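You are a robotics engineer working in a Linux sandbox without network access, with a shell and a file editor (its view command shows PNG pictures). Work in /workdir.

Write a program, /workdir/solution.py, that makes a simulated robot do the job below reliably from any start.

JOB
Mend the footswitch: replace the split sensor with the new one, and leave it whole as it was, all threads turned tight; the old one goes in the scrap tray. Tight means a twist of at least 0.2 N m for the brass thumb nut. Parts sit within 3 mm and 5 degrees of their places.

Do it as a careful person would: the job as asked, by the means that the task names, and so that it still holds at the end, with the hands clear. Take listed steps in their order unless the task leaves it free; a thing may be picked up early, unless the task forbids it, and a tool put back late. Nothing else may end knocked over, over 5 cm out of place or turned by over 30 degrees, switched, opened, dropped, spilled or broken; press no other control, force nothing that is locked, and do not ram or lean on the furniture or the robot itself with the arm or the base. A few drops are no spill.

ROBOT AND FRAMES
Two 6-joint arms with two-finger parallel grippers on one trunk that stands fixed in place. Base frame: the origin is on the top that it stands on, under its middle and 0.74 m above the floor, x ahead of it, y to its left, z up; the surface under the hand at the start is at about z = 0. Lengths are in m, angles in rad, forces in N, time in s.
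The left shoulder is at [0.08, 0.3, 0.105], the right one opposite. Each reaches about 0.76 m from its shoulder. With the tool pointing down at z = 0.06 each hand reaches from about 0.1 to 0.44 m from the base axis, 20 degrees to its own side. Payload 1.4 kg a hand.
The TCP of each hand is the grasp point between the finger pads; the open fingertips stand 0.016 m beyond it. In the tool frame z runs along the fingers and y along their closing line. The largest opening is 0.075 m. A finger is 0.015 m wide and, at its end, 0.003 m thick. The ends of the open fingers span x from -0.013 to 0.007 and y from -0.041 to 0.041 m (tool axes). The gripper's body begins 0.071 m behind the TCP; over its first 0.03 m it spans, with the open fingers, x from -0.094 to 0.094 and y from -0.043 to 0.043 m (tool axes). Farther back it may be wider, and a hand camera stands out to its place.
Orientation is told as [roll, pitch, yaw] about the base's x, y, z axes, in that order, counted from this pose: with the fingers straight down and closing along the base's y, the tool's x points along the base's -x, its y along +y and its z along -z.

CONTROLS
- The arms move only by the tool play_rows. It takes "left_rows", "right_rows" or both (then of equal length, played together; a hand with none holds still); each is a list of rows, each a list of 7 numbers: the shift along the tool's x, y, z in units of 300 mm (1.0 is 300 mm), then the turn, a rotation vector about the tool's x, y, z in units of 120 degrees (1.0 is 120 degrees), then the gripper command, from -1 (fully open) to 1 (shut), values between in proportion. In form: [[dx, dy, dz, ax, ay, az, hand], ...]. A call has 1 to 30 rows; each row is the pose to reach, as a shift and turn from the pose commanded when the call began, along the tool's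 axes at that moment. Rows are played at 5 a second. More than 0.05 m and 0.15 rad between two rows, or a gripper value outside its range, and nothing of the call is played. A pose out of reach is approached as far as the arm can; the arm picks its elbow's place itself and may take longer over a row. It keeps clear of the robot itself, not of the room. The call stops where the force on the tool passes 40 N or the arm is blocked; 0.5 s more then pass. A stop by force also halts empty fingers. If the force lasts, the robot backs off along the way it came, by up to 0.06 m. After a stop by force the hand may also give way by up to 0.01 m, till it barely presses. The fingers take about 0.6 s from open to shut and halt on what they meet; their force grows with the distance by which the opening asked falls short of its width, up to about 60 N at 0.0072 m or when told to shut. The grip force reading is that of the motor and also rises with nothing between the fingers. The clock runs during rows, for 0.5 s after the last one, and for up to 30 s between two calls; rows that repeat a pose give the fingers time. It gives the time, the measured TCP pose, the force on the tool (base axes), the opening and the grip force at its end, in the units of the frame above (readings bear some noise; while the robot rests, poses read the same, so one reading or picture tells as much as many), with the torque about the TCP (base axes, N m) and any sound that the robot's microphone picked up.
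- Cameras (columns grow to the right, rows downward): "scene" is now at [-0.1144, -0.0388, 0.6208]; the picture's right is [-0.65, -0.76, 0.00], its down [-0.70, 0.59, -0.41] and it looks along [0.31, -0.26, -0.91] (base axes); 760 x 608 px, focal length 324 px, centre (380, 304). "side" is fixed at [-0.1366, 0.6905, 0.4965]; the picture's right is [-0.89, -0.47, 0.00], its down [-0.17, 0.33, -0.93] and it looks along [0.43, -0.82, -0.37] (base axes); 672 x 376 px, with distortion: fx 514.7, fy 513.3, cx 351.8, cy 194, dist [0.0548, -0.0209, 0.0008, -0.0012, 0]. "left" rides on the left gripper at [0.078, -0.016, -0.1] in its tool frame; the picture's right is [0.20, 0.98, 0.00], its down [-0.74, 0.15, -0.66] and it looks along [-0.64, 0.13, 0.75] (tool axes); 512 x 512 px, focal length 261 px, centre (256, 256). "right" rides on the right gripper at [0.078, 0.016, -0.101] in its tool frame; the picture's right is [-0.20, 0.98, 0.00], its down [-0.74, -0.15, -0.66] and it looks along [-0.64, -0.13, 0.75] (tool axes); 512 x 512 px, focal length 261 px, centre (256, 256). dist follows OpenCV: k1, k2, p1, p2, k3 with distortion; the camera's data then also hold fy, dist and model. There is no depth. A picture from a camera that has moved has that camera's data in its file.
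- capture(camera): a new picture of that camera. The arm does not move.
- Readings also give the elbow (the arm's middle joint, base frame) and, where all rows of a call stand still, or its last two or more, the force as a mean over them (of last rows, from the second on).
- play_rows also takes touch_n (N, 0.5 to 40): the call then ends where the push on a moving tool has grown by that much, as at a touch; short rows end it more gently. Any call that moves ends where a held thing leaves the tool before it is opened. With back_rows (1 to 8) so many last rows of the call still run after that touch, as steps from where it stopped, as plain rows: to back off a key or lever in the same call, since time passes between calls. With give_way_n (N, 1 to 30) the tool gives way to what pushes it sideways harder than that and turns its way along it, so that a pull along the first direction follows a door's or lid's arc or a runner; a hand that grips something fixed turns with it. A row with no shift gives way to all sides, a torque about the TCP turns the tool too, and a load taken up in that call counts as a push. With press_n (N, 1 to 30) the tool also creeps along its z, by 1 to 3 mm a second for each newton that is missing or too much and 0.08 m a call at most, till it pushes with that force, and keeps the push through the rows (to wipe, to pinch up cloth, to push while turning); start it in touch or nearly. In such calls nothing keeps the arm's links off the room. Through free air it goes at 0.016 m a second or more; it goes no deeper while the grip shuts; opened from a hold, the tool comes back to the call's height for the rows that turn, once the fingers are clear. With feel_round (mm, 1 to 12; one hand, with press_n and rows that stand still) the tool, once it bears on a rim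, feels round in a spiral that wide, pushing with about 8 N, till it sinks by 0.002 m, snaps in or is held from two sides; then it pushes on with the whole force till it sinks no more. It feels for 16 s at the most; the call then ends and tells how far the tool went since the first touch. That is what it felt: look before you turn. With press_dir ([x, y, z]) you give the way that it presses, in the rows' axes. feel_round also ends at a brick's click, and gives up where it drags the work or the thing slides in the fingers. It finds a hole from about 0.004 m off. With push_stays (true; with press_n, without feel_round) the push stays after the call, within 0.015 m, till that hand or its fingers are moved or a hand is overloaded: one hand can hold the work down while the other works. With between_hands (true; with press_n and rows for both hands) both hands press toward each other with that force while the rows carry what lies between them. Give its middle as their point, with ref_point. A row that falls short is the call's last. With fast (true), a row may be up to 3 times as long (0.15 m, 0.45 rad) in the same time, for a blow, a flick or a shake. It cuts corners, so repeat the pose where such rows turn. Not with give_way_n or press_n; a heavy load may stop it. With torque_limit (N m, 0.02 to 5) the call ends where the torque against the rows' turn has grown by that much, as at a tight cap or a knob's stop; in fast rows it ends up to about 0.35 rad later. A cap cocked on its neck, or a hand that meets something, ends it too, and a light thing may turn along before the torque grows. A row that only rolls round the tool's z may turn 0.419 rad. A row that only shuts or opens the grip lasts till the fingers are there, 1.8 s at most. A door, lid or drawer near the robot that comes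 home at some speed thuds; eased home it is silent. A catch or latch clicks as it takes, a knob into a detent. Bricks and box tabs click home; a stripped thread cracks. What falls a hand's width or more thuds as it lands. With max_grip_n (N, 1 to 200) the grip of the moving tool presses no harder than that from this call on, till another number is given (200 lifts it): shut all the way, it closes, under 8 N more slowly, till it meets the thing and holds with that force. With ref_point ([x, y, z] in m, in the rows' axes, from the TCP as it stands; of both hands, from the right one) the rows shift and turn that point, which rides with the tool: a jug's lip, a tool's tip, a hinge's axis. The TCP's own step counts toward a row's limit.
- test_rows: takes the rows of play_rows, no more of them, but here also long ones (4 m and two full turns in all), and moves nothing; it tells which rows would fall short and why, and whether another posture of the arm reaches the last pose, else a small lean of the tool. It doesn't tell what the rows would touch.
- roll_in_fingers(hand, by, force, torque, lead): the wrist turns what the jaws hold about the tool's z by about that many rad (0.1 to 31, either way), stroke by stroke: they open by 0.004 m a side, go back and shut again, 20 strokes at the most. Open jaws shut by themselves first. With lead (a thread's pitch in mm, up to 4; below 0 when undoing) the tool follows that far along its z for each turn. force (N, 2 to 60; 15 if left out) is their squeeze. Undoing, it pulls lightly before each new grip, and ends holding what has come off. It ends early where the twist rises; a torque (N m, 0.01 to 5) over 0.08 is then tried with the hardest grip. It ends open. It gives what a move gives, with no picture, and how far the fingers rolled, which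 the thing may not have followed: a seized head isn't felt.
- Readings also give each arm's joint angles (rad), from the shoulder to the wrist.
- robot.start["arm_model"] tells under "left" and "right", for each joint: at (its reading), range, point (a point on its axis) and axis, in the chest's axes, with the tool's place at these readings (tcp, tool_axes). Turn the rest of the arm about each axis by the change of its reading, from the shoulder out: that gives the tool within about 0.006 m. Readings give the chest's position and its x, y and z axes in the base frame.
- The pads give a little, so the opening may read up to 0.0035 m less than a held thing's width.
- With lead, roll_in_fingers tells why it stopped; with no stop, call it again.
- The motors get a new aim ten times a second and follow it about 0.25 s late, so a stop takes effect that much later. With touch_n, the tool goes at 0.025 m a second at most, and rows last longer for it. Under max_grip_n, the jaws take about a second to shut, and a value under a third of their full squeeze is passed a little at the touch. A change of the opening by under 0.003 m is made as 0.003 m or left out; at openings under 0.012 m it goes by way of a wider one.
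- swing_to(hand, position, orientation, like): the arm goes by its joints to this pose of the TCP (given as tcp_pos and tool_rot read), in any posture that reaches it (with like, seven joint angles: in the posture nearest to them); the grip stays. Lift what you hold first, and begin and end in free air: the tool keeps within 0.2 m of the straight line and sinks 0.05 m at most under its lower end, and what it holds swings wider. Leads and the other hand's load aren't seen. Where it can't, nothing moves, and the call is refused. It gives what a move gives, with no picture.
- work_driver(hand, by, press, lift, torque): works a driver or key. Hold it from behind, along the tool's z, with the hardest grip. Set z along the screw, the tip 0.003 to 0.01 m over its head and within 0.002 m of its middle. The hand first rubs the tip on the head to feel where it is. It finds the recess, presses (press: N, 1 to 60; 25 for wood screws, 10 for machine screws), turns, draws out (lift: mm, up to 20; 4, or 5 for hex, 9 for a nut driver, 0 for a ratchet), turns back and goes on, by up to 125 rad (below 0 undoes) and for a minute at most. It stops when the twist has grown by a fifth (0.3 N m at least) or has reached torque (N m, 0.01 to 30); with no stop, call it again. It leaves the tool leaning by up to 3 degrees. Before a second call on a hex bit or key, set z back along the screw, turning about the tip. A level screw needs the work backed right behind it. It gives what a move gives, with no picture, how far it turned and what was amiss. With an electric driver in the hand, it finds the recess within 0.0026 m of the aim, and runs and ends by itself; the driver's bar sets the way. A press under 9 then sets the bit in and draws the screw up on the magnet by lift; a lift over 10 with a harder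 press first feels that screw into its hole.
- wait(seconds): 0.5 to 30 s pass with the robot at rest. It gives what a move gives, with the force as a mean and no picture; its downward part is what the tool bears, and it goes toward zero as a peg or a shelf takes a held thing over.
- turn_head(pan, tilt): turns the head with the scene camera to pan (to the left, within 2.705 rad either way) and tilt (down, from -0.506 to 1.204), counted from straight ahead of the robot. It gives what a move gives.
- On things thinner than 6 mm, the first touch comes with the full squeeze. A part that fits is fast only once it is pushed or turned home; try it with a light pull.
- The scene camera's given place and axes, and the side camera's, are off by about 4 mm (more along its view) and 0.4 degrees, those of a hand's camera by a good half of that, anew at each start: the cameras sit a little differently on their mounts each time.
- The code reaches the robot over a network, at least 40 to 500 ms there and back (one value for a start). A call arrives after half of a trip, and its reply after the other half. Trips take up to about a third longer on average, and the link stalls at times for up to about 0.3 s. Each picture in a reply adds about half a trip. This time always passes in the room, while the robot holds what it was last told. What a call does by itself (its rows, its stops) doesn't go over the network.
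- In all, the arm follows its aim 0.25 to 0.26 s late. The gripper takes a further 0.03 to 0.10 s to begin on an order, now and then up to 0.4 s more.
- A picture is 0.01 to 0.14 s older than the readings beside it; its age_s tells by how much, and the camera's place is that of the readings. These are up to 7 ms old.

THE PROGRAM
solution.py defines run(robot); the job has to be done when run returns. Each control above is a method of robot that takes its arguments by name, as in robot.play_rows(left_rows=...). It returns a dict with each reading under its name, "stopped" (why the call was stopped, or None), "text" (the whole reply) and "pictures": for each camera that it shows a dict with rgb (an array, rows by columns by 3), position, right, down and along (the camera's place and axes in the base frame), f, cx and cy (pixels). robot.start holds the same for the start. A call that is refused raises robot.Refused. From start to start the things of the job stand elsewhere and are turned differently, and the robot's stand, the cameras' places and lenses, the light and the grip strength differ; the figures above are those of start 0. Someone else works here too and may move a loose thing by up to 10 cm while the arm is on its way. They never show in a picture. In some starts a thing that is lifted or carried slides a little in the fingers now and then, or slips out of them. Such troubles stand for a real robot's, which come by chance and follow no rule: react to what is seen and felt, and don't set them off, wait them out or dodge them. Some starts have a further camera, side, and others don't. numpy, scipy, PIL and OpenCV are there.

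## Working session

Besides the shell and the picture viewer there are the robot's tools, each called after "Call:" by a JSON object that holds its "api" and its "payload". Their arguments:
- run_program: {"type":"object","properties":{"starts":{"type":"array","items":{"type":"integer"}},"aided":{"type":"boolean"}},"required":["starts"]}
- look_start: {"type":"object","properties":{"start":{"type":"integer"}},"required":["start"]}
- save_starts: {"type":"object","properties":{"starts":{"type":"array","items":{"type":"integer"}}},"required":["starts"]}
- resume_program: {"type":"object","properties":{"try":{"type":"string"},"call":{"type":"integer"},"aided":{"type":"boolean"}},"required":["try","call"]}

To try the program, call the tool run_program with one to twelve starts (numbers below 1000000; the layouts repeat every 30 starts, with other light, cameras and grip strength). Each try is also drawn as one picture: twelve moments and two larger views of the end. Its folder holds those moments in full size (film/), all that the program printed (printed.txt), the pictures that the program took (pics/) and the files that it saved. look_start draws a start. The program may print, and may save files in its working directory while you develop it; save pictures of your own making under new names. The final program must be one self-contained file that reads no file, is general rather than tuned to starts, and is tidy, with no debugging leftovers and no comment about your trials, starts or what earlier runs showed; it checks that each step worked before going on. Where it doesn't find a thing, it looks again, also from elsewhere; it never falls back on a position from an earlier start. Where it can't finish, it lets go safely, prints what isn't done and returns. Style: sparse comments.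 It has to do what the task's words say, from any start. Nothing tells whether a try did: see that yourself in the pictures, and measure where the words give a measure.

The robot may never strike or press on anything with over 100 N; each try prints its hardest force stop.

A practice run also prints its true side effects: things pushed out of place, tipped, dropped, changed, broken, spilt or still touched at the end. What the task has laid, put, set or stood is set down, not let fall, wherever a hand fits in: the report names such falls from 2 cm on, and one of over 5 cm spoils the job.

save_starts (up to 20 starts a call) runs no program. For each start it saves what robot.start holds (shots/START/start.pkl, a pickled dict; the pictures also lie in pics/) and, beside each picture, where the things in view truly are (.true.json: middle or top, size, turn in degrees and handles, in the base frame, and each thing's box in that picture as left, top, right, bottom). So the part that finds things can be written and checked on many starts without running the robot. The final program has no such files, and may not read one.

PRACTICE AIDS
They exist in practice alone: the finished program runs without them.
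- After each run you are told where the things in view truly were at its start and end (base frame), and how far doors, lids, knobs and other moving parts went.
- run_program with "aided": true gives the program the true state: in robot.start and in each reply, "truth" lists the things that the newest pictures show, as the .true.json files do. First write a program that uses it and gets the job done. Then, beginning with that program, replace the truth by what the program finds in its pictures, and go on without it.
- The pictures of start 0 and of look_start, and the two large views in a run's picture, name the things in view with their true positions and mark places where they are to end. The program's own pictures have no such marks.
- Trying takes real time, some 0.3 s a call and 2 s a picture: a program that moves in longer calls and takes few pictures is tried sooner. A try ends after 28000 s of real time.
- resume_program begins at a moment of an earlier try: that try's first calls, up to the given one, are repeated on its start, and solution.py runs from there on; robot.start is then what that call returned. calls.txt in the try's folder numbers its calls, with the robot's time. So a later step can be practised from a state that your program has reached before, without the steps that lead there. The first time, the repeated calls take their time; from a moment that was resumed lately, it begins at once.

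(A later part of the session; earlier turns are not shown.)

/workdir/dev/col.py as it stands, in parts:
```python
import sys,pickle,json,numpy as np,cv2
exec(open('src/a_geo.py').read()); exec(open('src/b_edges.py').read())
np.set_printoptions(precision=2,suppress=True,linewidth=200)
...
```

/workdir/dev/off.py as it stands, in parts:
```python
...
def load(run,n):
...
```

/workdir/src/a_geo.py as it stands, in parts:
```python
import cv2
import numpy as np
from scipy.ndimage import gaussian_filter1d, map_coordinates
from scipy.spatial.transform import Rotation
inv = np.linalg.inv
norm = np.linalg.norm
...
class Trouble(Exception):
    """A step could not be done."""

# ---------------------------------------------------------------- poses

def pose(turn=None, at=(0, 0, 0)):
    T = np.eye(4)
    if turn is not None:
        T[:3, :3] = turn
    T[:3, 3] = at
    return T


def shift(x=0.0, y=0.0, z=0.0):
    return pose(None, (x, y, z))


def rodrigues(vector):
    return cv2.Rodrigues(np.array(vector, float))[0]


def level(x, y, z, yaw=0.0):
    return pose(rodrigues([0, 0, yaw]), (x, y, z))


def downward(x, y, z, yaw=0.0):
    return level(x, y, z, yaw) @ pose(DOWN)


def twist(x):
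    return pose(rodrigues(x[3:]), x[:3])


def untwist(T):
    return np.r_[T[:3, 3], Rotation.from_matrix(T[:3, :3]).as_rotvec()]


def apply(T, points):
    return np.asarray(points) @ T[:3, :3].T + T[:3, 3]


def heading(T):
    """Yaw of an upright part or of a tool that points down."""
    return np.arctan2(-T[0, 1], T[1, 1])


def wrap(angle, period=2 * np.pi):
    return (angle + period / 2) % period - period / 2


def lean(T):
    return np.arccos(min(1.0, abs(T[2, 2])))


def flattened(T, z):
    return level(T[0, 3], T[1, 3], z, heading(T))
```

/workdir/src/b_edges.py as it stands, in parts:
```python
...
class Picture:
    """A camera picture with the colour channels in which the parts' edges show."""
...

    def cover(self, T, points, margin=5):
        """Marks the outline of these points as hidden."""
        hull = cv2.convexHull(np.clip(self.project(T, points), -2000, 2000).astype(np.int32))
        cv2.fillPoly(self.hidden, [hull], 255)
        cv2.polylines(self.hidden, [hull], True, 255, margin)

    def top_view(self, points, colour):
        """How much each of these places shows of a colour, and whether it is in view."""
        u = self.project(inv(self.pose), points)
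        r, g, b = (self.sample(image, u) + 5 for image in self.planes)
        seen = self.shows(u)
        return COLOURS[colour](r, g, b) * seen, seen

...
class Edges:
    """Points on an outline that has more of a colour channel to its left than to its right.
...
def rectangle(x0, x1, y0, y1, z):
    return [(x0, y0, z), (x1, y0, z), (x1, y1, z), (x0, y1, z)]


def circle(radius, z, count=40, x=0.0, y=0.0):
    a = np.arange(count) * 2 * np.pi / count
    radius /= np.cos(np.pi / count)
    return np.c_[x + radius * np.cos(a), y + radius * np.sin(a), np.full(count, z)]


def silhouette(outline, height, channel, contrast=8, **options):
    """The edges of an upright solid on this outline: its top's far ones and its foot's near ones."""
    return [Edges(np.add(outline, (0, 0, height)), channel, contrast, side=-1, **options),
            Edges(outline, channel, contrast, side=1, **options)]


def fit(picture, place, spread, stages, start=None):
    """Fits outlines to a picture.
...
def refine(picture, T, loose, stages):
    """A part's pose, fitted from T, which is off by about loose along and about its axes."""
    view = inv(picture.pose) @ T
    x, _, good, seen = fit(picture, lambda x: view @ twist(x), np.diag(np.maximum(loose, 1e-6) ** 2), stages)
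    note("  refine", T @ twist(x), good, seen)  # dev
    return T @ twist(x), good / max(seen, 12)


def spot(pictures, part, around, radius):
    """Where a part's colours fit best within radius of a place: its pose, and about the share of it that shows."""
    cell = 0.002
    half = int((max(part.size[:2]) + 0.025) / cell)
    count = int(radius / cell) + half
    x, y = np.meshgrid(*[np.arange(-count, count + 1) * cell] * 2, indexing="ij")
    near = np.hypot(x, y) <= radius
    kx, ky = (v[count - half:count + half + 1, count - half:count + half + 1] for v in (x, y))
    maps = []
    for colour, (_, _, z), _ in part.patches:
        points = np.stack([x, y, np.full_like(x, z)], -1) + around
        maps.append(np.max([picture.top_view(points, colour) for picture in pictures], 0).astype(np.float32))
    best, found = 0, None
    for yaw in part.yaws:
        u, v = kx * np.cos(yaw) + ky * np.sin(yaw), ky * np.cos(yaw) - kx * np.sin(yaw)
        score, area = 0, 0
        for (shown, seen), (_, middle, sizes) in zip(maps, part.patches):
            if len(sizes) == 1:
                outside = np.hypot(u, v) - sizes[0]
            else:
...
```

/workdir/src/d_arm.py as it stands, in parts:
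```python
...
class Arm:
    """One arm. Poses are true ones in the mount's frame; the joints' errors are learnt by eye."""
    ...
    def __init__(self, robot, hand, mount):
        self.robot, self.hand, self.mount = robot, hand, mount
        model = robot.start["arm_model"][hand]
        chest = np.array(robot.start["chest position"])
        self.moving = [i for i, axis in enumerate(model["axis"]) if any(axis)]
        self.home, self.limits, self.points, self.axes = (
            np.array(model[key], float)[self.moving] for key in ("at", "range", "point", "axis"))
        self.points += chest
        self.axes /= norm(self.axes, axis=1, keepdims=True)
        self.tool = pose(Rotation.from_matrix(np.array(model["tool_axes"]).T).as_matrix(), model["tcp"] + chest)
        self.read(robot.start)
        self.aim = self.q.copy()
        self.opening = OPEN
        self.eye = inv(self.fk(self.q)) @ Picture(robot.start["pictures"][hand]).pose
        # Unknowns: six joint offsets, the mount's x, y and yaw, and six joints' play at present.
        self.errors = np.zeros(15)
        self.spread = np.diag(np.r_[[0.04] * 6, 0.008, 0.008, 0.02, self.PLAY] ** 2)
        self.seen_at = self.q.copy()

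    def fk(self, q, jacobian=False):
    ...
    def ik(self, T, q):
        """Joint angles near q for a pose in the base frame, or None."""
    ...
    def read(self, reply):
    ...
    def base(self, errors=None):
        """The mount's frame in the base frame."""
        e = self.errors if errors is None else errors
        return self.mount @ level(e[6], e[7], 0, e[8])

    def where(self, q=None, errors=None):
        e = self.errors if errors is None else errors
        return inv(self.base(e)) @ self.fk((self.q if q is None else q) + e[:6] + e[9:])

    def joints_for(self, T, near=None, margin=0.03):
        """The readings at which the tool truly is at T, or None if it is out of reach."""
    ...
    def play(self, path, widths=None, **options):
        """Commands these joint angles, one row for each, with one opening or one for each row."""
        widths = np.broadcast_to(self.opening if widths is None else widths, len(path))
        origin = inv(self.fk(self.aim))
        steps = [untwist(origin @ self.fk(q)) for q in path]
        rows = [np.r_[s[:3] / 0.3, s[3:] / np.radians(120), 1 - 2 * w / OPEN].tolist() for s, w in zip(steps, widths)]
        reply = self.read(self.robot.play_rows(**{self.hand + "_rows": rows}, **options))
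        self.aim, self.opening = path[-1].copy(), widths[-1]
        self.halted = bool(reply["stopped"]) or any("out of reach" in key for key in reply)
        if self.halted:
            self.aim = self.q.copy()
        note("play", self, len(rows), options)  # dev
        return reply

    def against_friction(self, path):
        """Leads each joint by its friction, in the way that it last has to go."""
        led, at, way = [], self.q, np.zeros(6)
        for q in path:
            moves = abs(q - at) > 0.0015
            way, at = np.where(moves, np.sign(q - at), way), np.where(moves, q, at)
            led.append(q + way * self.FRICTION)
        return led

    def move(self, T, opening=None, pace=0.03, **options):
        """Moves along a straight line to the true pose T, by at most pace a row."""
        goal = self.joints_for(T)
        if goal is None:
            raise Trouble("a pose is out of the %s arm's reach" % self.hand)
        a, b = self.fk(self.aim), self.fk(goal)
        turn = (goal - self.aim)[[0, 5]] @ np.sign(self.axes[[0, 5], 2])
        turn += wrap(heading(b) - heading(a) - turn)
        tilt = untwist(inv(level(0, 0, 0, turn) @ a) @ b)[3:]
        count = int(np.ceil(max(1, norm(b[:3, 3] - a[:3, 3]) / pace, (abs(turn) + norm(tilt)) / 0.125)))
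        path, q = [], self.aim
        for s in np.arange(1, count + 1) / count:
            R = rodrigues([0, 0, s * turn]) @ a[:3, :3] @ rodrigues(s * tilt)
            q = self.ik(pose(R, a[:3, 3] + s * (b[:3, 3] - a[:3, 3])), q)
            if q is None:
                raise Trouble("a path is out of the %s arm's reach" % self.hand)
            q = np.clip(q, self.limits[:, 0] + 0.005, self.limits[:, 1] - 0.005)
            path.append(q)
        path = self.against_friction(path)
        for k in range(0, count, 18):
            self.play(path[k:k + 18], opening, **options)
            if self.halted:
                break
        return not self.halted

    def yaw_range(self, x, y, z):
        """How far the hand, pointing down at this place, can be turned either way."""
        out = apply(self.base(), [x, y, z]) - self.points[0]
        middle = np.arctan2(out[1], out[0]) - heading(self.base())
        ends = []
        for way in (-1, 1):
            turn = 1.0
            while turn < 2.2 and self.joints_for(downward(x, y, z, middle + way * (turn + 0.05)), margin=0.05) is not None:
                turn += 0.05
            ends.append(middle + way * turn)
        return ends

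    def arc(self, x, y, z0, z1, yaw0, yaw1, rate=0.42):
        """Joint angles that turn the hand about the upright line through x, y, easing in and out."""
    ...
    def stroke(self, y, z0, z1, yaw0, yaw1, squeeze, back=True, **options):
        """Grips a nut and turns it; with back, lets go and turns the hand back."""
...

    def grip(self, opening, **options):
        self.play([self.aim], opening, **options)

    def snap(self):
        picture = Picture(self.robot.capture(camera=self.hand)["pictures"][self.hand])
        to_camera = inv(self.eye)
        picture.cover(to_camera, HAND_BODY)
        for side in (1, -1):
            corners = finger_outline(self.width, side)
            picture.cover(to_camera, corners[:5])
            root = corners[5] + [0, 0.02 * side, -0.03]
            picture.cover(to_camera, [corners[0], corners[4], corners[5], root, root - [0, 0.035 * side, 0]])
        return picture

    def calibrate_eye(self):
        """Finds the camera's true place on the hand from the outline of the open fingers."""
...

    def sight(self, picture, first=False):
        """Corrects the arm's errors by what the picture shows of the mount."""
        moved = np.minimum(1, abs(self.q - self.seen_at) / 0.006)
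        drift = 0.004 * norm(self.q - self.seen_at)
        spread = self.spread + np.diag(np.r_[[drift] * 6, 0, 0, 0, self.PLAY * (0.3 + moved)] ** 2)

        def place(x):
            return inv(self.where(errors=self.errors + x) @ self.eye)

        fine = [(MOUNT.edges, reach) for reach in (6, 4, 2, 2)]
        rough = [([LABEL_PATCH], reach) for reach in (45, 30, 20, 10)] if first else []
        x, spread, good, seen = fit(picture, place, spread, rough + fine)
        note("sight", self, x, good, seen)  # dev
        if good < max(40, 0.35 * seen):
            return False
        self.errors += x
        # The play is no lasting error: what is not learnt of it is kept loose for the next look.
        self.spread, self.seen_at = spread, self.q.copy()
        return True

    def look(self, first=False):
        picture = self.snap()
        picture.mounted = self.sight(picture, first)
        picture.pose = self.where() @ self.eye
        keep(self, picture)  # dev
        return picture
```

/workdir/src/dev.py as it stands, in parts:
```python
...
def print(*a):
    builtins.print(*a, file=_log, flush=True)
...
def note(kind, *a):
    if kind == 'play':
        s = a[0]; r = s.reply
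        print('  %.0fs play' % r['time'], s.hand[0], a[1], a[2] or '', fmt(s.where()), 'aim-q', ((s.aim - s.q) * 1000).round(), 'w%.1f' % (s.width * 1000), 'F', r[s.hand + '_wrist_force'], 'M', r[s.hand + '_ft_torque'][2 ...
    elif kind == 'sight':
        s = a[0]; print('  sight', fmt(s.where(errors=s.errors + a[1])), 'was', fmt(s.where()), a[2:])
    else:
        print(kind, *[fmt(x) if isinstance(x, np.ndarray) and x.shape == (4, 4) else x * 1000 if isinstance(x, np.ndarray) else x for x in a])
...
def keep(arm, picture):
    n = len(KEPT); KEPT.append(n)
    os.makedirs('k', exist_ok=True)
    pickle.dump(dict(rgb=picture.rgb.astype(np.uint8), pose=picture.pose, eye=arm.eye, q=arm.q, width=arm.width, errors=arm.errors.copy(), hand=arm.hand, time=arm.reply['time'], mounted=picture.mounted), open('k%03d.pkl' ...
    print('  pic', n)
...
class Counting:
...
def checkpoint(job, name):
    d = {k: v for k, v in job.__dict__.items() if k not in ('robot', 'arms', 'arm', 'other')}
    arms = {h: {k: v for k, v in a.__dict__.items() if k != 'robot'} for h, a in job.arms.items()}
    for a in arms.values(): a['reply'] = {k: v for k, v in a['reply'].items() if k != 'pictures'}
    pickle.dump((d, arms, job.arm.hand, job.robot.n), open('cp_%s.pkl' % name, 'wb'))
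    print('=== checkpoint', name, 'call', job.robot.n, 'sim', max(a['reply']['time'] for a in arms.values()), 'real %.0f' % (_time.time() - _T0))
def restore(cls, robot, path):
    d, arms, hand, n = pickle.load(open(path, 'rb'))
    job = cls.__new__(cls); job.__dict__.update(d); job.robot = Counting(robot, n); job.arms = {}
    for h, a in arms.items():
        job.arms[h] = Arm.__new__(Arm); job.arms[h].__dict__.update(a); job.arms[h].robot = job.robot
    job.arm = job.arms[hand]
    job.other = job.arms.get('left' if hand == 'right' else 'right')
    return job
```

View /workdir/pics/a.png

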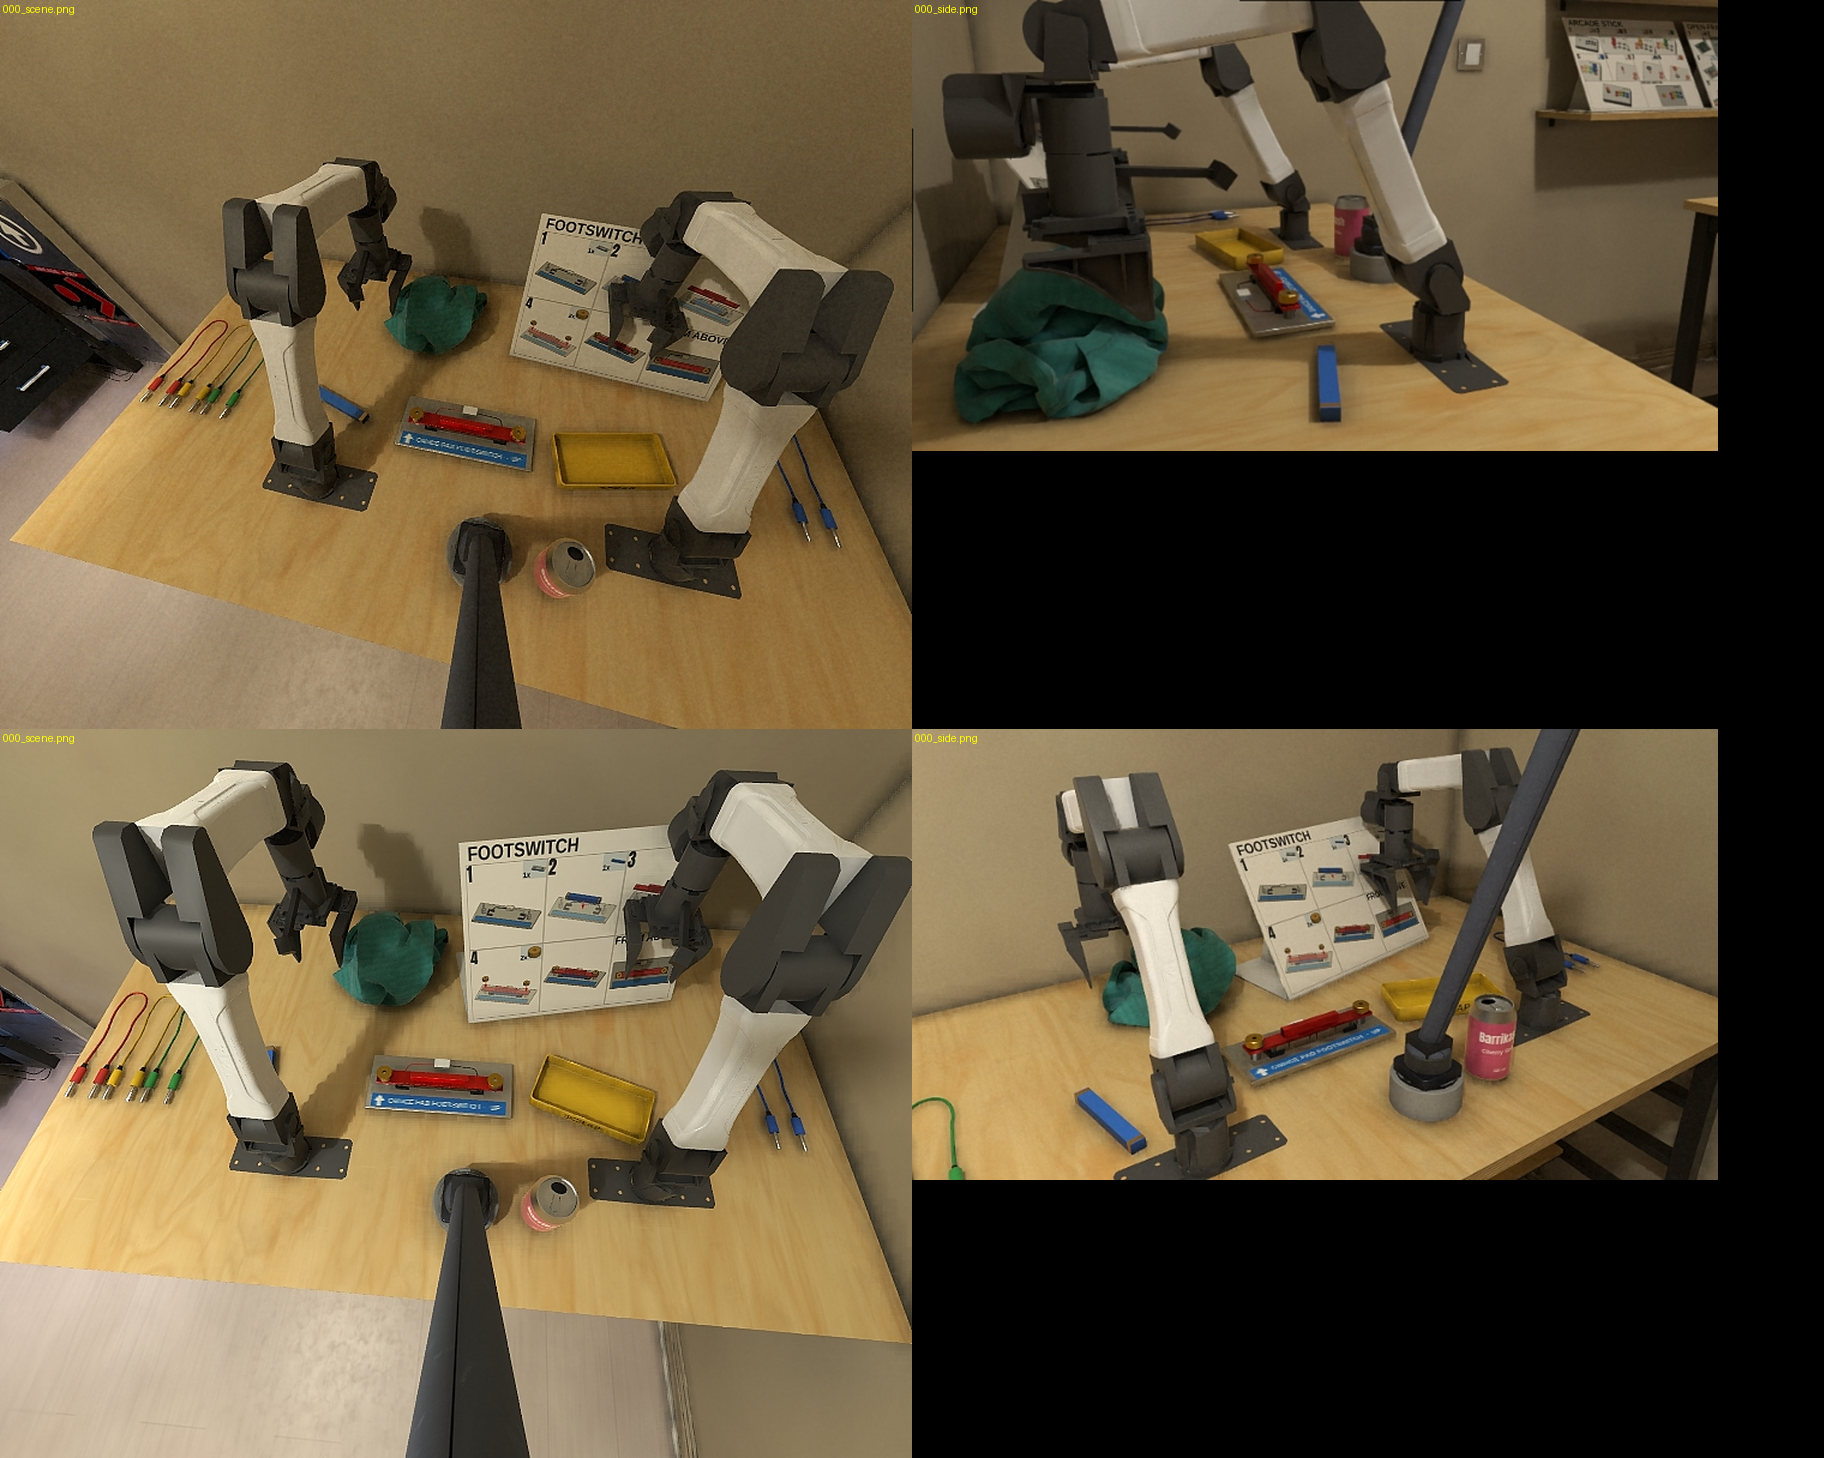

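```bash
cd /workdir; python3 - <<'E'
s=open('src/a_geo.py').read()
s=s.replace('from scipy.ndimage','from scipy.linalg import block_diag\nfrom scipy.ndimage')
s=s.replace('''

# ---------------------------------------------------------------- poses''','''

class Mishap(Trouble):
    """A part is not where it should be; it can be looked for and taken again."""


# ---------------------------------------------------------------- poses''')
s+='''

def raised(T, z):
    return shift(z=z - T[2, 3]) @ T


def apart(A, B):
    return norm(A[:2, 3] - B[:2, 3])
'''
open('src/a_geo.py','w').write(s)
s=open('src/b_edges.py').read()
s=s.replace("    cell = 0.002\n","    cell = 0.004 if radius > 0.2 and part.size[1] > 0.1 else 0.002\n")
s=s.replace("def spot(pictures,","def spot(picture,").replace("maps.append(np.max([picture.top_view(points, colour) for picture in pictures], 0).astype(np.float32))","maps.append(np.array(picture.top_view(points, colour), np.float32))")
s=s.replace("    def cover(self, T, points, margin=5):\n        \"\"\"Marks the outline of these points as hidden.\"\"\"\n","    def cover(self, T, points, margin=5):\n        \"\"\"Marks the outline of these points as hidden.\"\"\"\n        if apply(T, points)[:, 2].min() < 0.01:\n            return\n")
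open('src/b_edges.py','w').write(s)
E
cat > src/c_parts.py <<'E'


# ---------------------------------------------------------------- the parts, in their own frames

class Part:
    """A part with its origin under its middle and its length along y.

    size is half its width, half its length and its height; a patch is a colour, a middle and half sizes.
    The hand takes it with the TCP at grasp and its camera towards y; there the part is width wide,
    and the fingers are told to shut to squeeze.
    """

    def __init__(self, name, size, patches, edges=(), rough=None, grasp=(0, 0, 0), width=0, squeeze=0, turn=np.pi):
        self.name, self.size, self.patches, self.width, self.squeeze = name, size, patches, width, squeeze
        self.edges, self.rough = list(edges), list(edges if rough is None else rough)
        self.hold = downward(*grasp, -np.pi / 2)
        self.round = not turn
        self.yaws = [0.0] if self.round else np.arange(0, turn, np.radians(4))
        self.corners = np.array([(x, y, z) for x in (-1, 1) for y in (-1, 1) for z in (0, 1)]) * size
        self.ends = np.array([(0, size[1], 0), (0, -size[1], 0)]) * (not self.round)

    def stages(self, *reaches):
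        return [(self.rough if reach > 3 else self.edges, reach) for reach in reaches]


STUDS = (0.097, -0.097)
PLATE_TOP, SEAT, CRADLE_TOP, BAR_REST, NUT_REST, NUT_FREE, STUD_TOP = 0.0102, 0.011, 0.019, 0.027, 0.032, 0.0385, 0.043
TRAY_FLOOR, CARRY, PITCH = 0.004, 0.048, 0.001
OPEN, CLEAR = 0.075, 0.038

LABEL = rectangle(-0.0509, -0.025, -0.1199, 0.1199, 0.0115)
MOUNT = Part(
    "mount", (0.055, 0.13, 0.04),
    [("blue", (-0.038, 0, 0.0115), (0.013, 0.12)), ("red", (0, 0, 0.033), (0.013, 0.112))],
    edges=[Edges(LABEL, "blue", 6),
           Edges(rectangle(-0.0549, 0.0549, -0.1299, 0.1299, PLATE_TOP), "bluish", 3, side=-1),
           Edges(rectangle(0.0322, 0.0498, -0.0139, 0.0139, 0.0201), "light", 5, step=0.002)],
    turn=2 * np.pi)
LABEL_PATCH = Edges(LABEL, "patch", 10)

BORE = Edges(circle(0.00335, 0.014, 16), "dark", 2)
NUTS = [Part(
    name, (0.0132, 0.0132, 0.014), [("yellow", (0, 0, 0.009), (0.0132,))],
    edges=[BORE, *silhouette(circle(0.013, 0.0016), 0.0124, "any", 6)],
    rough=[BORE, *silhouette(circle(0.013, 0.0016), 0.0124, "yellowish", 3)],
    grasp=(0, 0, 0.0185), width=0.0264, squeeze=0.0232, turn=0) for name in ("left nut", "right nut")]

BAR = Part(
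    "bar", (0.013, 0.112, 0.019), [("red", (0, 0, 0.005), (0.013, 0.112))],
    edges=silhouette(rectangle(-0.0129, 0.0129, -0.1119, 0.1119, 0), 0.005, "reddish")
    + [edges for y in STUDS for edges in silhouette(circle(0.0039, 0, 20, y=y)[::-1], 0.005, "reddish", 5)],
    grasp=(0, 0.028, 0.023), width=0.012, squeeze=0.005)

NEW = Part(
    "new sensor", (0.01, 0.075, 0.016), [("blue", (0, 0, 0.012), (0.01, 0.0665))],
    edges=[edges for s in (1, -1) for edges in (
        *silhouette([(0.01 * s, -0.064 * s, 0), (0.01 * s, 0.064 * s, 0)], 0.016, "bluish", closed=False),
        Edges([(0.009 * s, 0.0665 * s, 0.016), (-0.009 * s, 0.0665 * s, 0.016)], "blue", 6, step=0.001, closed=False))],
    grasp=(0, 0, 0.0195), width=0.02, squeeze=0.015)

OLD = Part(
    "split sensor", (0.01, 0.075, 0.016), [("green", (0, y, 0.015), (0.01, 0.0035)) for y in (0.07, -0.07)],
    edges=[Edges(rectangle(-0.01, 0.01, y - 0.0035, y + 0.0035, 0.016), "greenish", 3, step=0.001) for y in (0.07, -0.07)],
    grasp=(0, 0, 0.0195), width=0.02, squeeze=0.015)

TRAY = Part("tray", (0.05, 0.1, 0.028), [("yellow", (0, 0, 0.024), (0.05, 0.1))])

# What the fingers have to keep clear of on the mount: middles and sizes, as for parts.
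SOLIDS = [((0, 0, 0), (0.055, 0.13, 0.0115)), ((0, 0, 0), (0.0145, 0.112, NUT_REST)), ((0, 0, 0), (0.006, 0.05, 0.046)),
          ((0.041, 0, 0), (0.009, 0.014, 0.02)), *[((0, y, 0), (0.003, 0.003, STUD_TOP)) for y in STUDS]]

FINGER = np.array([(-0.0571, 0.0028, -0.04), (-0.0095, 0, 0.0139), (0.0047, 0, 0.0157),
                   (0.0047, 0.003, 0.0157), (0.0045, 0.0079, -0.0109), (0.0046, 0.0184, -0.036)])
HAND_BODY = [(x, y, z) for x in (-0.085, 0.012) for y in (-0.06, 0.06) for z in (-0.066, -0.1)]


def finger_outline(width, side):
    return (FINGER + [0, width / 2, 0]) * [1, side, 1]


def finger_points(width):
    return np.array([(x, side * (width / 2 + y), 0.016 - back)
                     for back in np.arange(0, 0.046, 0.005) for side in (1, -1) for y in (0, 0.003 + 0.22 * back)
                     for x in np.linspace(-0.008 - 0.88 * back, 0.005, 6)])
E
python3 - <<'E'
s=open('/workdir/src/d_arm.py').read()
s=s.replace("        self.opening = OPEN\n","        self.opening, self.load, self.held, self.woken = OPEN, None, None, False\n")
s=s.replace('''        self.spread = np.diag(np.r_[[0.04] * 6, 0.008, 0.008, 0.02, self.PLAY] ** 2)''','''        self.spread = np.diag(np.r_[[0.04] * 6, 0.01, 0.01, 0.03, self.PLAY] ** 2)''')
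s=s.replace('''        if self.halted:
            self.aim = self.q.copy()
        note("play", self, len(rows), options)  # dev
        return reply
''','''        note("play", self, len(rows), options)  # dev
        if self.halted:
            self.restart()
        if self.load and not self.grips():
            raise Mishap("the %s slipped out" % self.load.name)

    def restart(self):
        """After a stop the commanded pose is unknown, so the arm is told to be where it is."""
        self.aim = self.q.copy()
        try:
            self.read(self.robot.swing_to(
                hand=self.hand, position=self.reply[self.hand + "_tcp_pos"],
                orientation=self.reply[self.hand + "_tool_rot"], like=self.reply[self.hand + "_joint angles"]))
        except self.robot.Refused as why:
            print("refused", why)  # dev
            pass
        note("play", self, 0, "restart")  # dev
''')
old=s[s.index("    def move(self"):s.index("    def yaw_range")]
new='''    def move(self, T, opening=None, pace=0.03):
        """Moves along a straight line to the true pose T, by at most pace a row."""
        goal = self.joints_for(T, margin=0.01)
        if goal is None:
            raise Trouble("a pose is out of the %s arm's reach" % self.hand)
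        a, b = self.fk(self.aim), self.fk(goal)
        turn = (goal - self.aim)[[0, 5]] @ np.sign(self.axes[[0, 5], 2])
        turn += wrap(heading(b) - heading(a) - turn)
        tilt = untwist(inv(level(0, 0, 0, turn) @ a) @ b)[3:]
        count = int(np.ceil(max(1, norm(b[:3, 3] - a[:3, 3]) / pace, (abs(turn) + norm(tilt)) / 0.125)))
        path, q = [], self.aim
        for s in np.arange(1, count + 1) / count:
            R = rodrigues([0, 0, s * turn]) @ a[:3, :3] @ rodrigues(s * tilt)
            q = self.ik(pose(R, a[:3, 3] + s * (b[:3, 3] - a[:3, 3])), q)
            if q is None:
                raise Trouble("a path is out of the %s arm's reach" % self.hand)
            q = np.clip(q, self.limits[:, 0] + 0.01, self.limits[:, 1] - 0.01)
            path.append(q)
        path = self.against_friction(path)
        for k in range(0, count, 28):
            self.play(path[k:k + 28], opening)
            if self.halted:
                raise Mishap("the %s arm was stopped" % self.hand)

    def travel(self, T, opening=None):
        """Goes to T over whatever stands on the mount."""
        now = self.where()
        if apart(now, T) > 0.008 or abs(wrap(heading(now) - heading(T))) > 0.15:
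            height = 0.078
            if self.load:
                height = CARRY + now[2, 3] - apply(now @ self.held, self.load.ends)[:, 2].min()
            if now[2, 3] < height - 0.003:
                self.move(raised(now, height), pace=0.012)
            if T[2, 3] < height - 0.003:
                self.move(raised(T, height), opening)
        self.move(T, opening, pace=0.03 if apart(self.where(), T) > 0.008 else 0.015)

    def reaches(self, T):
        return all(self.joints_for(raised(T, z), margin=0.06) is not None for z in (T[2, 3], 0.08))

    def rest_pose(self, radius=0.22):
        """The hand drawn in towards its shoulder, on the side away from the other arm."""
        x, y, _ = self.points[0]
        azimuth = np.sign(y) * 0.3
        return inv(self.base()) @ downward(x + radius * np.cos(azimuth), y + radius * np.sin(azimuth), 0.125, azimuth)

'''
s=s.replace(old,new)
old=s[s.index("    def grip(self"):s.index("    def snap(self)")]
new='''    def grip(self, opening):
        self.play([self.aim], opening)

    def grips(self):
        return self.reply[self.hand + "_gripper_force"] > 4 and self.width > self.opening + 0.0007

    def take(self, part, T):
        """Notes that the shut fingers hold a part that lay at T."""
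        if not self.grips() or abs(self.width + 0.0015 - part.width) > 0.0028:
            raise Mishap("the fingers missed the %s" % part.name)
        picture = self.look()
        along, up = (inv(self.where() @ inv(part.hold)) @ T)[1:3, 3]
        self.load, self.held = part, inv(part.hold) @ shift(0, along, up)
        loose = (0.001, 0.002, 0.0003, 0.003, 0.003, 0) if part.round else (0.001, 0.002, 0.002, 0.03, 0.01, 0.01)
        return self.see_load(picture, loose)

    def see_load(self, picture, loose=None):
        """Measures how the part lies in the fingers, and gives its pose."""
        part, tool = self.load, self.where()
        T, share = refine(picture, tool @ self.held, loose or (0.0005, 0.001, 0.0001, 0.001, 0.001, 0.002),
                          part.stages(5, 3, 2, 2))
        slid = abs(apply(inv(T) @ tool @ self.held, part.corners) - part.corners).max() > 0.0007
        if share < 0.45 or (slid and not loose):
            T, share = refine(picture, tool @ self.held, (0.001, 0.0015 if part.round else 0.005, 0.004, 0.1, 0.01, 0.01),
                              part.stages(14, 9, 5, 3, 2, 2))
        if share > 0.35:
            self.held = inv(tool) @ T
        note("  held", inv(part.hold @ self.held), round(share, 2))  # dev
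        return tool @ self.held

    def let_go(self):
        """Opens the fingers and gives the place of what they held."""
        part, T = self.load, self.where() @ self.held
        self.load = None
        self.grip(part.width + 0.013)
        return T

'''
s=s.replace(old,new)
s=s.replace('''        picture.cover(to_camera, HAND_BODY)
''','''        picture.pose = self.where() @ self.eye
        picture.cover(to_camera, HAND_BODY)
''')
old=s[s.index("    def sight(self"):]
new='''    def learn(self, picture, stages, T=np.eye(4), loose=(0,) * 6, start=None):
        """Corrects the arm's errors by a part that lies within loose of T. Gives the part's pose, or None."""
        moved = np.minimum(1, abs(self.q - self.seen_at) / 0.006)
        drift = 0.004 * norm(self.q - self.seen_at)
        spread = self.spread + np.diag(np.r_[[drift] * 6, 0, 0, 0, self.PLAY * (0.3 + moved)] ** 2)

        def place(x):
            return inv(self.where(errors=self.errors + x[:15]) @ self.eye) @ T @ twist(x[15:])

        x, spread, good, seen = fit(picture, place, block_diag(spread, np.diag(np.maximum(loose, 1e-6) ** 2)), stages, start)
        note("sight", self, x[:15], good, seen)  # dev
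        if good < max(40, 0.4 * seen):
            return None
        self.errors += x[:15]
        self.spread, self.seen_at = spread[:15, :15], self.q.copy()
        picture.pose = self.where() @ self.eye
        return T @ twist(x[15:])

    def look(self, first=False):
        """Takes a picture and, where it shows the mount, corrects the arm's errors by it."""
        picture = self.snap()
        hidden = picture.hidden.copy()
        if self.load:
            picture.cover(inv(self.eye) @ self.held, self.load.corners, 3)
        start, tries = np.zeros(21), [(), (20, 10)]
        if first:
            T, _ = spot(picture, MOUNT, (0, 0, 0), 0.08)
            start[6:9] = 0 if T is None else (T[0, 3], T[1, 3], wrap(heading(T)))
            tries = [(40, 25, 15, 10)]
        elif norm(self.q - self.seen_at) > 0.5:
            tries = [(16, 10), ()]
        picture.mounted = any(
            self.learn(picture, [([LABEL_PATCH], reach) for reach in reaches] + MOUNT.stages(6, 4, 2, 2), start=start) is not None
            for reaches in tries)
        picture.hidden = hidden
        keep(self, picture)  # dev
        return picture
'''
s=s.replace(old,new)
open('/workdir/src/d_arm.py','w').write(s)
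s=open('/workdir/src/dev.py').read()
s=s.replace("mounted=picture.mounted)","mounted=picture.mounted, hidden=picture.hidden, f=picture.f, held=arm.held, load=arm.load and arm.load.name)")
s=s.replace("    for a in arms.values(): a['reply']","    for a in arms.values(): a['load'] = a['load'] and a['load'].name\n    for a in arms.values(): a['reply']")
s=s.replace("job.arms[h].robot = job.robot\n","job.arms[h].robot = job.robot\n        job.arms[h].load = {p.name: p for p in (*NUTS, BAR, NEW, OLD)}.get(a['load'])\n")
open('/workdir/src/dev.py','w').write(s)
E
cat > src/e_job.py <<'E'


# ---------------------------------------------------------------- the job

class Job:
    def __init__(self, robot):
        self.robot, self.arms, self.at = robot, {}, {}
        self.arm = self.other = None

    # ------------------------------------------------------------ finding things

    def overview(self, target):
        """A picture from the head, turned towards a point of the base frame."""
        towards = target - np.array(self.robot.start["pictures"]["scene"]["position"])
        tilt = np.arctan2(-towards[2], norm(towards[:2]))
        self.robot.turn_head(pan=float(np.arctan2(towards[1], towards[0])), tilt=float(np.clip(tilt, 0, 1.2)))
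        return Picture(self.robot.capture(camera="scene")["pictures"]["scene"])

    def survey(self):
        """Finds the footswitch and makes the nearer arm ready."""
        mount, share = spot(Picture(self.robot.start["pictures"]["scene"]), MOUNT, (0.25, 0, 0), 0.5)
        self.arms = {hand: Arm(self.robot, hand, np.eye(4)) for hand in ("left", "right")}
        for y in (-0.3, 0.3, 0):
            if share > 0.35:
                break
            if y:
                arm = self.arms["left" if y > 0 else "right"]
                arm.move(arm.rest_pose(0.16))
            mount, share = max((mount, share), spot(self.overview(np.array([0.25, y, 0])), MOUNT, (0.25, y, 0), 0.4),
                               key=lambda found: found[1])
        if share < 0.2:
            raise Trouble("the footswitch is not to be seen")
        for arm in self.arms.values():
            arm.mount = mount
        self.arm, self.other = sorted(self.arms.values(), key=lambda arm: norm(arm.points[0, :2] - mount[:2, 3]))
        self.at = {BAR.name: shift(z=BAR_REST), OLD.name: shift(z=SEAT), NEW.name: None, TRAY.name: None,
                   **{nut.name: shift(0, y, NUT_REST) for nut, y in zip(NUTS, STUDS)}}
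        self.use(self.arm)

    def use(self, arm):
        """Clears the way for an arm; before its first work it looks at its fingers and at the mount."""
        for idle in self.arms.values():
            if idle is not arm and idle.woken and apart(idle.where(), idle.rest_pose()) > 0.03:
                idle.travel(idle.rest_pose())
        if arm.woken:
            return
        arm.move(arm.rest_pose(), OPEN)
        shoulder = apply(inv(arm.base()), arm.points[0])[:2]
        outward, distance = np.arctan2(-shoulder[1], -shoulder[0]), norm(shoulder)
        x, y = shoulder * (1 - min(distance, 0.33) / distance)
        sightings, calibrated = 0, False
        for turn, z in ((0, 0.125), (0.9, 0.1), (-0.9, 0.1), (0.4, 0.125), (-0.4, 0.11)):
            arm.move(downward(x, y, z, outward + turn))
            calibrated = calibrated or arm.calibrate_eye()
            sightings += arm.look(first=not sightings).mounted
            if calibrated and sightings >= (1 if arm is self.arm else 3):
                break
        if not sightings:
            raise Trouble("the %s hand does not see the footswitch" % arm.hand)
        arm.woken = True

    def floor(self, x, y):
        if abs(x) < 0.055 and abs(y) < 0.13:
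            return PLATE_TOP
        tray = self.at[TRAY.name]
        inside = tray is not None and (abs(apply(inv(tray), (x, y, 0))[:2]) < TRAY.size[:2]).all()
        return TRAY_FLOOR if inside else 0.0

    def spot(self, picture, part, around, radius):
        """A part's rough pose, turned as near as can be to around; look-alikes are left out."""
        hidden, view = picture.hidden.copy(), inv(picture.pose)
        if part is NEW:
            picture.cover(view, LABEL, 3)
        if part in NUTS or part is TRAY:
            for nut in NUTS:
                if nut is not part and apart(self.at[nut.name], around) > 0.02:
                    picture.cover(view @ self.at[nut.name], nut.corners * 0.9, 1)
        T, share = spot(picture, part, around[:3, 3], radius)
        picture.hidden = hidden
        if share < (0.3 if part is OLD else 0.45):
            return None
        return level(*T[:3, 3], heading(around) + (0 if part.round else wrap(heading(T) - heading(around), np.pi)))

    def locate(self, arm, part, guess, radius=0.11):
        """A part's pose as the hand's camera sees it near guess, or None."""
        picture = arm.look()
        T = self.spot(picture, part, guess, min(radius, 0.025))
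        if T is None or apart(T, guess) > 0.02:
            T = self.spot(picture, part, guess, radius)
        if T is None:
            return None
        spin = 0 if part.round else 0.05
        free, share = refine(picture, T, (0.006, 0.006, 0.012, 0.08, 0.08, spin), part.stages(12, 8, 5, 3, 2, 2))
        if share < 0.3:
            return None
        levels = [self.floor(*free[:2, 3])] + [SEAT, BAR_REST, NUT_REST] * (self.floor(*free[:2, 3]) == PLATE_TOP)
        z = min(levels, key=lambda z: abs(z - free[2, 3]))
        if not picture.mounted and part is NEW and lean(free) < 0.12:
            flat = arm.learn(picture, part.stages(12, 8, 5, 3, 2, 2), flattened(T, z), (0.01, 0.01, 0, 0, 0, 0.05))
            return free if flat is None else flat
        if abs(z - free[2, 3]) < 0.004 and lean(free) < 0.1:
            flat, flat_share = refine(picture, flattened(free, z), (0.004, 0.004, 0, 0, 0, spin), part.stages(6, 3, 2, 2))
            if flat_share > 0.6 * share:
                return flat
        return free

    def search(self, part, near):
        """Yields likely places of a part, as seen from the head and then by the hand from further places."""
        arm = self.arm
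        around = level(near[0, 3], near[1, 3], 0, heading(near))
        for dx, dy in ((None, None), (0, 0), (0, 0.15), (0, -0.15), (0.06, 0.3), (0.06, -0.3), (-0.06, 0.07), (0.08, -0.07)):
            pictures = []
            if dx is not None:
                view = self.view_pose(arm, np.clip(near[0, 3] + dx, -0.06, 0.04), near[1, 3] + dy)
                if view is None:
                    continue
                self.use(arm)
                arm.travel(view, None if arm.load else OPEN)
                pictures.append(arm.look())
            pictures.append(self.overview(apply(arm.base(), around[:3, 3])))
            pictures[-1].pose = inv(arm.base()) @ pictures[-1].pose
            for picture in pictures:
                T = self.spot(picture, part, around, 0.36)
                if T is not None:
                    yield raised(T, self.floor(*T[:2, 3]))

    def view_pose(self, arm, x, y):
        out = np.array([x, y]) - apply(inv(arm.base()), arm.points[0])[:2]
        T = downward(x, y, 0.115, np.arctan2(out[1], out[0]))
        return T if norm(out) > 0.13 and arm.reaches(T) else None

    # ------------------------------------------------------------ taking and placing

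    def clearance(self, tool, part):
        solids = [(shift(*middle), size) for middle, size in SOLIDS]
        solids += [(self.at[p.name], p.size) for p in (*NUTS, BAR) if p is not part]
        gaps = []
        for T, size in solids:
            points = apply(inv(T) @ tool, finger_points(part.width + 0.012))
            gaps.append(np.c_[abs(points[:, :2]) - size[:2], points[:, 2] - size[2] + 0.003].max(1).min())
        return min(gaps)

    def facing(self, arm, part, T):
        """Of the like poses of a part, the one in which the arm holds it best, or None."""
        best, least = None, np.inf
        for turn in np.arange(0, 6.28, np.pi / 12 if part.round else np.pi):
            like = T @ level(0, 0, 0, turn)
            tool = like @ part.hold
            if arm.reaches(tool):
                cost = abs(arm.joints_for(tool)[5]) + 0.5 * (turn > 0 and not part.round)
                if part.round:
                    cost -= 1000 * min(self.clearance(tool, part), 0.004)
                if cost < least:
                    best, least = like, cost
        return best

    def approach(self, arm, part, T):
        """Brings the open fingers round a part, by looks on the way down; None if it is not there."""
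        opening = CLEAR if part.round else part.width + 0.024
        above = 0.06
        for _ in range(8):
            tool = shift(z=above) @ T @ part.hold
            if above > 0.04:
                tool = raised(tool, min(max(tool[2, 3], 0.085), 0.1))
                if arm.joints_for(tool) is None:
                    tool = raised(tool, 0.08)
            arm.travel(tool, opening)
            seen = self.locate(arm, part, T)
            if seen is None:
                return None
            self.at[part.name] = seen
            astray = abs(apply(inv(T) @ seen, part.ends)[:, :2] - part.ends[:, :2]).max()
            T = seen
            if astray > 0.02 or not arm.reaches(T @ part.hold):
                T, above = self.facing(arm, part, T), 0.06
                if T is None:
                    raise Mishap("the %s is out of reach" % part.name)
            elif above > 0.04:
                above = part.size[2] + 0.022 - part.hold[2, 3]
            elif astray < 0.004:
                arm.move(T @ part.hold, pace=0.008)
                return T
        return None

    def pick(self, part, arms):
        """Finds a part and takes it with the first of these arms that reaches it."""
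        last = self.at[part.name]
        near = shift(0, 0.25 * np.sign(self.arm.points[0, 1] * 0 + 1), 0) if last is None else last
        places = self.search(part, near)
        for T in places if last is None else itertools.chain([last], places):
            for arm in arms:
                facing = self.facing(arm, part, T)
                if facing is not None:
                    self.use(arm)
                    facing = self.approach(arm, part, facing)
                    if facing is not None:
                        arm.grip(part.squeeze)
                        arm.take(part, facing)
                        return arm
                    break
        raise Trouble("the %s is not to be found within reach" % part.name)

    def lift(self, arm):
        """Lifts what the hand holds straight up."""
        T = arm.where() @ arm.held
        goal = raised(flattened(T, 0), max(CARRY, T[2, 3] + 0.006))
        arm.move(shift(z=goal[2, 3] - T[2, 3]) @ arm.where(), pace=0.006)
        return arm.see_load(arm.look())

    def put_down(self, arm, goal):
        """Carries the load over goal, lowers it till it bears, and lets go."""
        part = arm.load
        goal = self.facing(arm, part, goal)
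        if goal is None:
            raise Trouble("the %s cannot be put there" % part.name)
        arm.travel(raised(goal, CARRY) @ inv(arm.held))
        arm.see_load(arm.look())
        self.lower(arm, goal)

    def lower(self, arm, goal):
        part = arm.load
        for above in (0.008, 0.002, -0.003, -0.007, -0.011, -0.015, -0.019):
            tool = shift(z=above) @ goal @ inv(arm.held)
            arm.move(tool, pace=0.012)
            if arm.where()[2, 3] - tool[2, 3] > 0.002 and above < 0.005:
                break
        self.at[part.name] = flattened(arm.let_go(), goal[2, 3])
        self.back_off(arm)

    def back_off(self, arm, height=0.08):
        now = arm.where()
        if now[2, 3] < height - 0.003:
            arm.move(raised(now, height), pace=0.012)

    def press(self, arm, goal, depth):
        """Lowers the load to depth under goal; where it catches, rubs it round. Tells if it got to goal."""
        tool = shift(z=-depth) @ goal @ inv(arm.held)
        arm.move(tool, pace=0.004)
        for radius in (0.002, 0.0035, None):
            T = arm.see_load(arm.look())
            if apply(T, arm.load.ends)[:, 2].mean() < goal[2, 3] + 0.002 or not radius:
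                return radius is not None
            ring = [shift(radius * np.cos(a), radius * np.sin(a)) @ tool for a in np.arange(12) * np.pi / 5] + [tool]
            arm.play(arm.against_friction([arm.joints_for(T, margin=0) for T in ring]))

    def insert(self, arm, goal, entry):
        """Lines the load up over goal, just above the height at which it may catch, and lowers it home."""
        part = arm.load
        goal = self.facing(arm, part, goal)
        hover = raised(goal, entry + 0.003)
        for _ in range(3):
            arm.travel(raised(hover, max(hover[2, 3], CARRY)) @ inv(arm.held))
            arm.see_load(arm.look())
            for _ in range(5):
                arm.move(hover @ inv(arm.held), pace=0.01)
                T = arm.see_load(arm.look())
                miss = norm((apply(T, part.ends) - apply(hover, part.ends))[:, :2], axis=1).max()
                note("  miss", round(miss * 1000, 2), T)  # dev
                if miss < 0.0007:
                    break
            halfway = raised(goal, max(goal[2, 3], entry - 0.005))
            if self.press(arm, halfway, 0.001) and (halfway[2, 3] == goal[2, 3] or self.press(arm, goal, 0.002)):
                break
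        else:
            raise Mishap("the %s does not go home" % part.name)
        self.at[part.name] = arm.let_go()

    def recover(self):
        """After a mishap: sets down what is still held and lifts the hands."""
        for arm in self.arms.values():
            if arm.load and arm.grips():
                self.lift(arm)
                self.put_down(arm, self.aside(arm.load))
            elif arm.load:
                T = arm.let_go()
                self.at[self.name_of] = flattened(T, self.floor(*T[:2, 3]))

    # ------------------------------------------------------------ the steps

    def aside(self, part):
        if part in NUTS:
            return shift(0.037, 1.14 * STUDS[NUTS.index(part)], PLATE_TOP)
        return shift(0.08, 0.04, 0)

    def nut_height(self, nut, y, z):
        """The height of a nut on its stud."""
        T, share = refine(self.arm.look(), shift(0, y, z), (0.0004, 0.0004, 0.003, 0, 0, 0), nut.stages(7, 4, 2, 2))
        return T[2, 3] if share > 0.35 else None

    def undo(self, nut, y):
        arm, z, grasp = self.arm, NUT_REST, nut.hold[2, 3]
        low, high = arm.yaw_range(0, y, 0.055)
        rise = PITCH * (high - low) / (2 * np.pi)
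        arm.travel(downward(0, y, 0.08, low), CLEAR)
        arm.look()
        arm.move(downward(0, y, z + grasp, low), pace=0.01)
        arm.look()
        for count in range(24):
            if z > NUT_FREE - 0.0002:
                arm.stroke(y, z + grasp, z + grasp + 0.0005, low, 0, nut.squeeze, back=False)
                arm.take(nut, shift(0, y, z))
                self.lift(arm)
                self.put_down(arm, self.aside(nut))
                return
            arm.stroke(y, z + grasp, z + rise + grasp, low, high, 0.021 if z < NUT_REST + 0.0004 else nut.squeeze)
            z += rise
            if count in (1, 5):
                z = self.nut_height(nut, y, z) or z

    def move_aside(self, part):
        arm = self.pick(part, [self.arm])
        self.lift(arm)
        self.put_down(arm, self.aside(part))

    def scrap(self):
        tray = self.at[TRAY.name] = next(self.search(TRAY, shift(0, -0.2, 0)))
        arms = [arm for arm in (self.arm, self.other) if self.facing(arm, OLD, raised(tray, TRAY_FLOOR)) is not None]
        arm = self.pick(OLD, arms)
        self.lift(arm)
        goal = self.facing(arm, OLD, tray)
        arm.travel(raised(goal, CARRY) @ inv(arm.held))
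        picture = arm.look()
        arm.see_load(picture)
        picture.cover(inv(arm.eye) @ arm.held, OLD.corners)
        tray = self.spot(picture, TRAY, goal, 0.11)
        self.at[TRAY.name] = tray
        self.put_down(arm, raised(tray, TRAY_FLOOR))
        self.locate(arm, OLD, self.at[OLD.name])

    def fit_part(self, part, goal, entry):
        arm = self.pick(part, [self.arm])
        self.lift(arm)
        self.insert(arm, goal, entry)
        self.back_off(arm, 0.07)
        self.locate(arm, part, self.at[part.name])

    def tighten(self, nut, y):
        arm, grasp = self.arm, nut.hold[2, 3] - 0.0005
        z = self.nut_height(nut, y, NUT_FREE)
        low, high = arm.yaw_range(0, y, 0.055)
        drop = PITCH * (high - low) / (2 * np.pi)
        arm.travel(downward(0, y, 0.08, high), CLEAR)
        arm.look()
        arm.move(downward(0, y, z + grasp, high), pace=0.01)
        done = 0
        for count in range(16):
            z1 = max(z - drop, NUT_REST)
            if z1 > NUT_REST + 0.0005:
                arm.stroke(y, z + grasp, z1 + grasp, high, low, nut.squeeze)
            else:
                arm.stroke(y, z + grasp, z1 + grasp, high, low, nut.squeeze, back=False)
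                done += abs(arm.reply[arm.hand + "_ft_torque"][2]) > 0.2
                arm.grip(CLEAR)
                arm.play(arm.against_friction(arm.arc(0, y, z1 + grasp, z1 + grasp, low, high)), fast=True)
            z = self.nut_height(nut, y, z1) or z1
            if done == 2:
                break
        self.back_off(arm)


def run(robot):
    steps = [("survey", Job.survey, ()), ("undo0", Job.undo, (NUTS[0], STUDS[0])), ("undo1", Job.undo, (NUTS[1], STUDS[1])),
             ("baroff", Job.move_aside, (BAR,)), ("scrap", Job.scrap, ()), ("new", Job.fit_part, (NEW, shift(z=SEAT), CRADLE_TOP)),
             ("baron", Job.fit_part, (BAR, shift(z=BAR_REST), STUD_TOP))]
    for k, (nut, y) in enumerate(zip(NUTS, STUDS)):
        steps += [("nuton%d" % k, Job.fit_part, (nut, shift(0, y, NUT_FREE), STUD_TOP)), ("tight%d" % k, Job.tighten, (nut, y))]
    names = [s[0] for s in steps]
    if RESUME:
        job = restore(Job, robot, '/workdir/runs/%s/cp_%s.pkl' % RESUME)
        steps = steps[names.index(RESUME[1]) + 1:]
    else:
        job = Job(Counting(robot))
    for name, step, args in steps:
        try:
            step(job, *args)
        except Exception:
            import traceback; print(traceback.format_exc()); builtins.print(traceback.format_exc()[-600:]); return
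        checkpoint(job, name)
        if name == STOP: return
E
sed -i 's/^import cv2$/import itertools\n\nimport cv2/' src/a_geo.py
cat > build.sh <<'E'
#!/bin/bash
# usage: build.sh [RUN CHECKPOINT|- -] [STOP]
cd /workdir
if [ -n "$1" ] && [ "$1" != - ]; then R="('$1','$2')"; grep "checkpoint $2 " runs/$1/log.txt; else R=None; fi
{ cat src/a_geo.py src/b_edges.py src/c_parts.py src/d_arm.py src/dev.py; echo "RESUME = $R; STOP = '$3'"; cat src/e_job.py; } > solution.py
python3 -m py_compile solution.py; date
E
chmod +x build.sh; sed -i 's/self.robot.start\["pictures"\]\["scene"\]\["position"\]/self.head/; s/^        self.arm = self.other = None/        self.arm = self.other = None\n        self.head = robot.start["pictures"]["scene"]["position"]/' src/e_job.py; ./build.sh
```

```text
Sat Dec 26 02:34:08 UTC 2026
```

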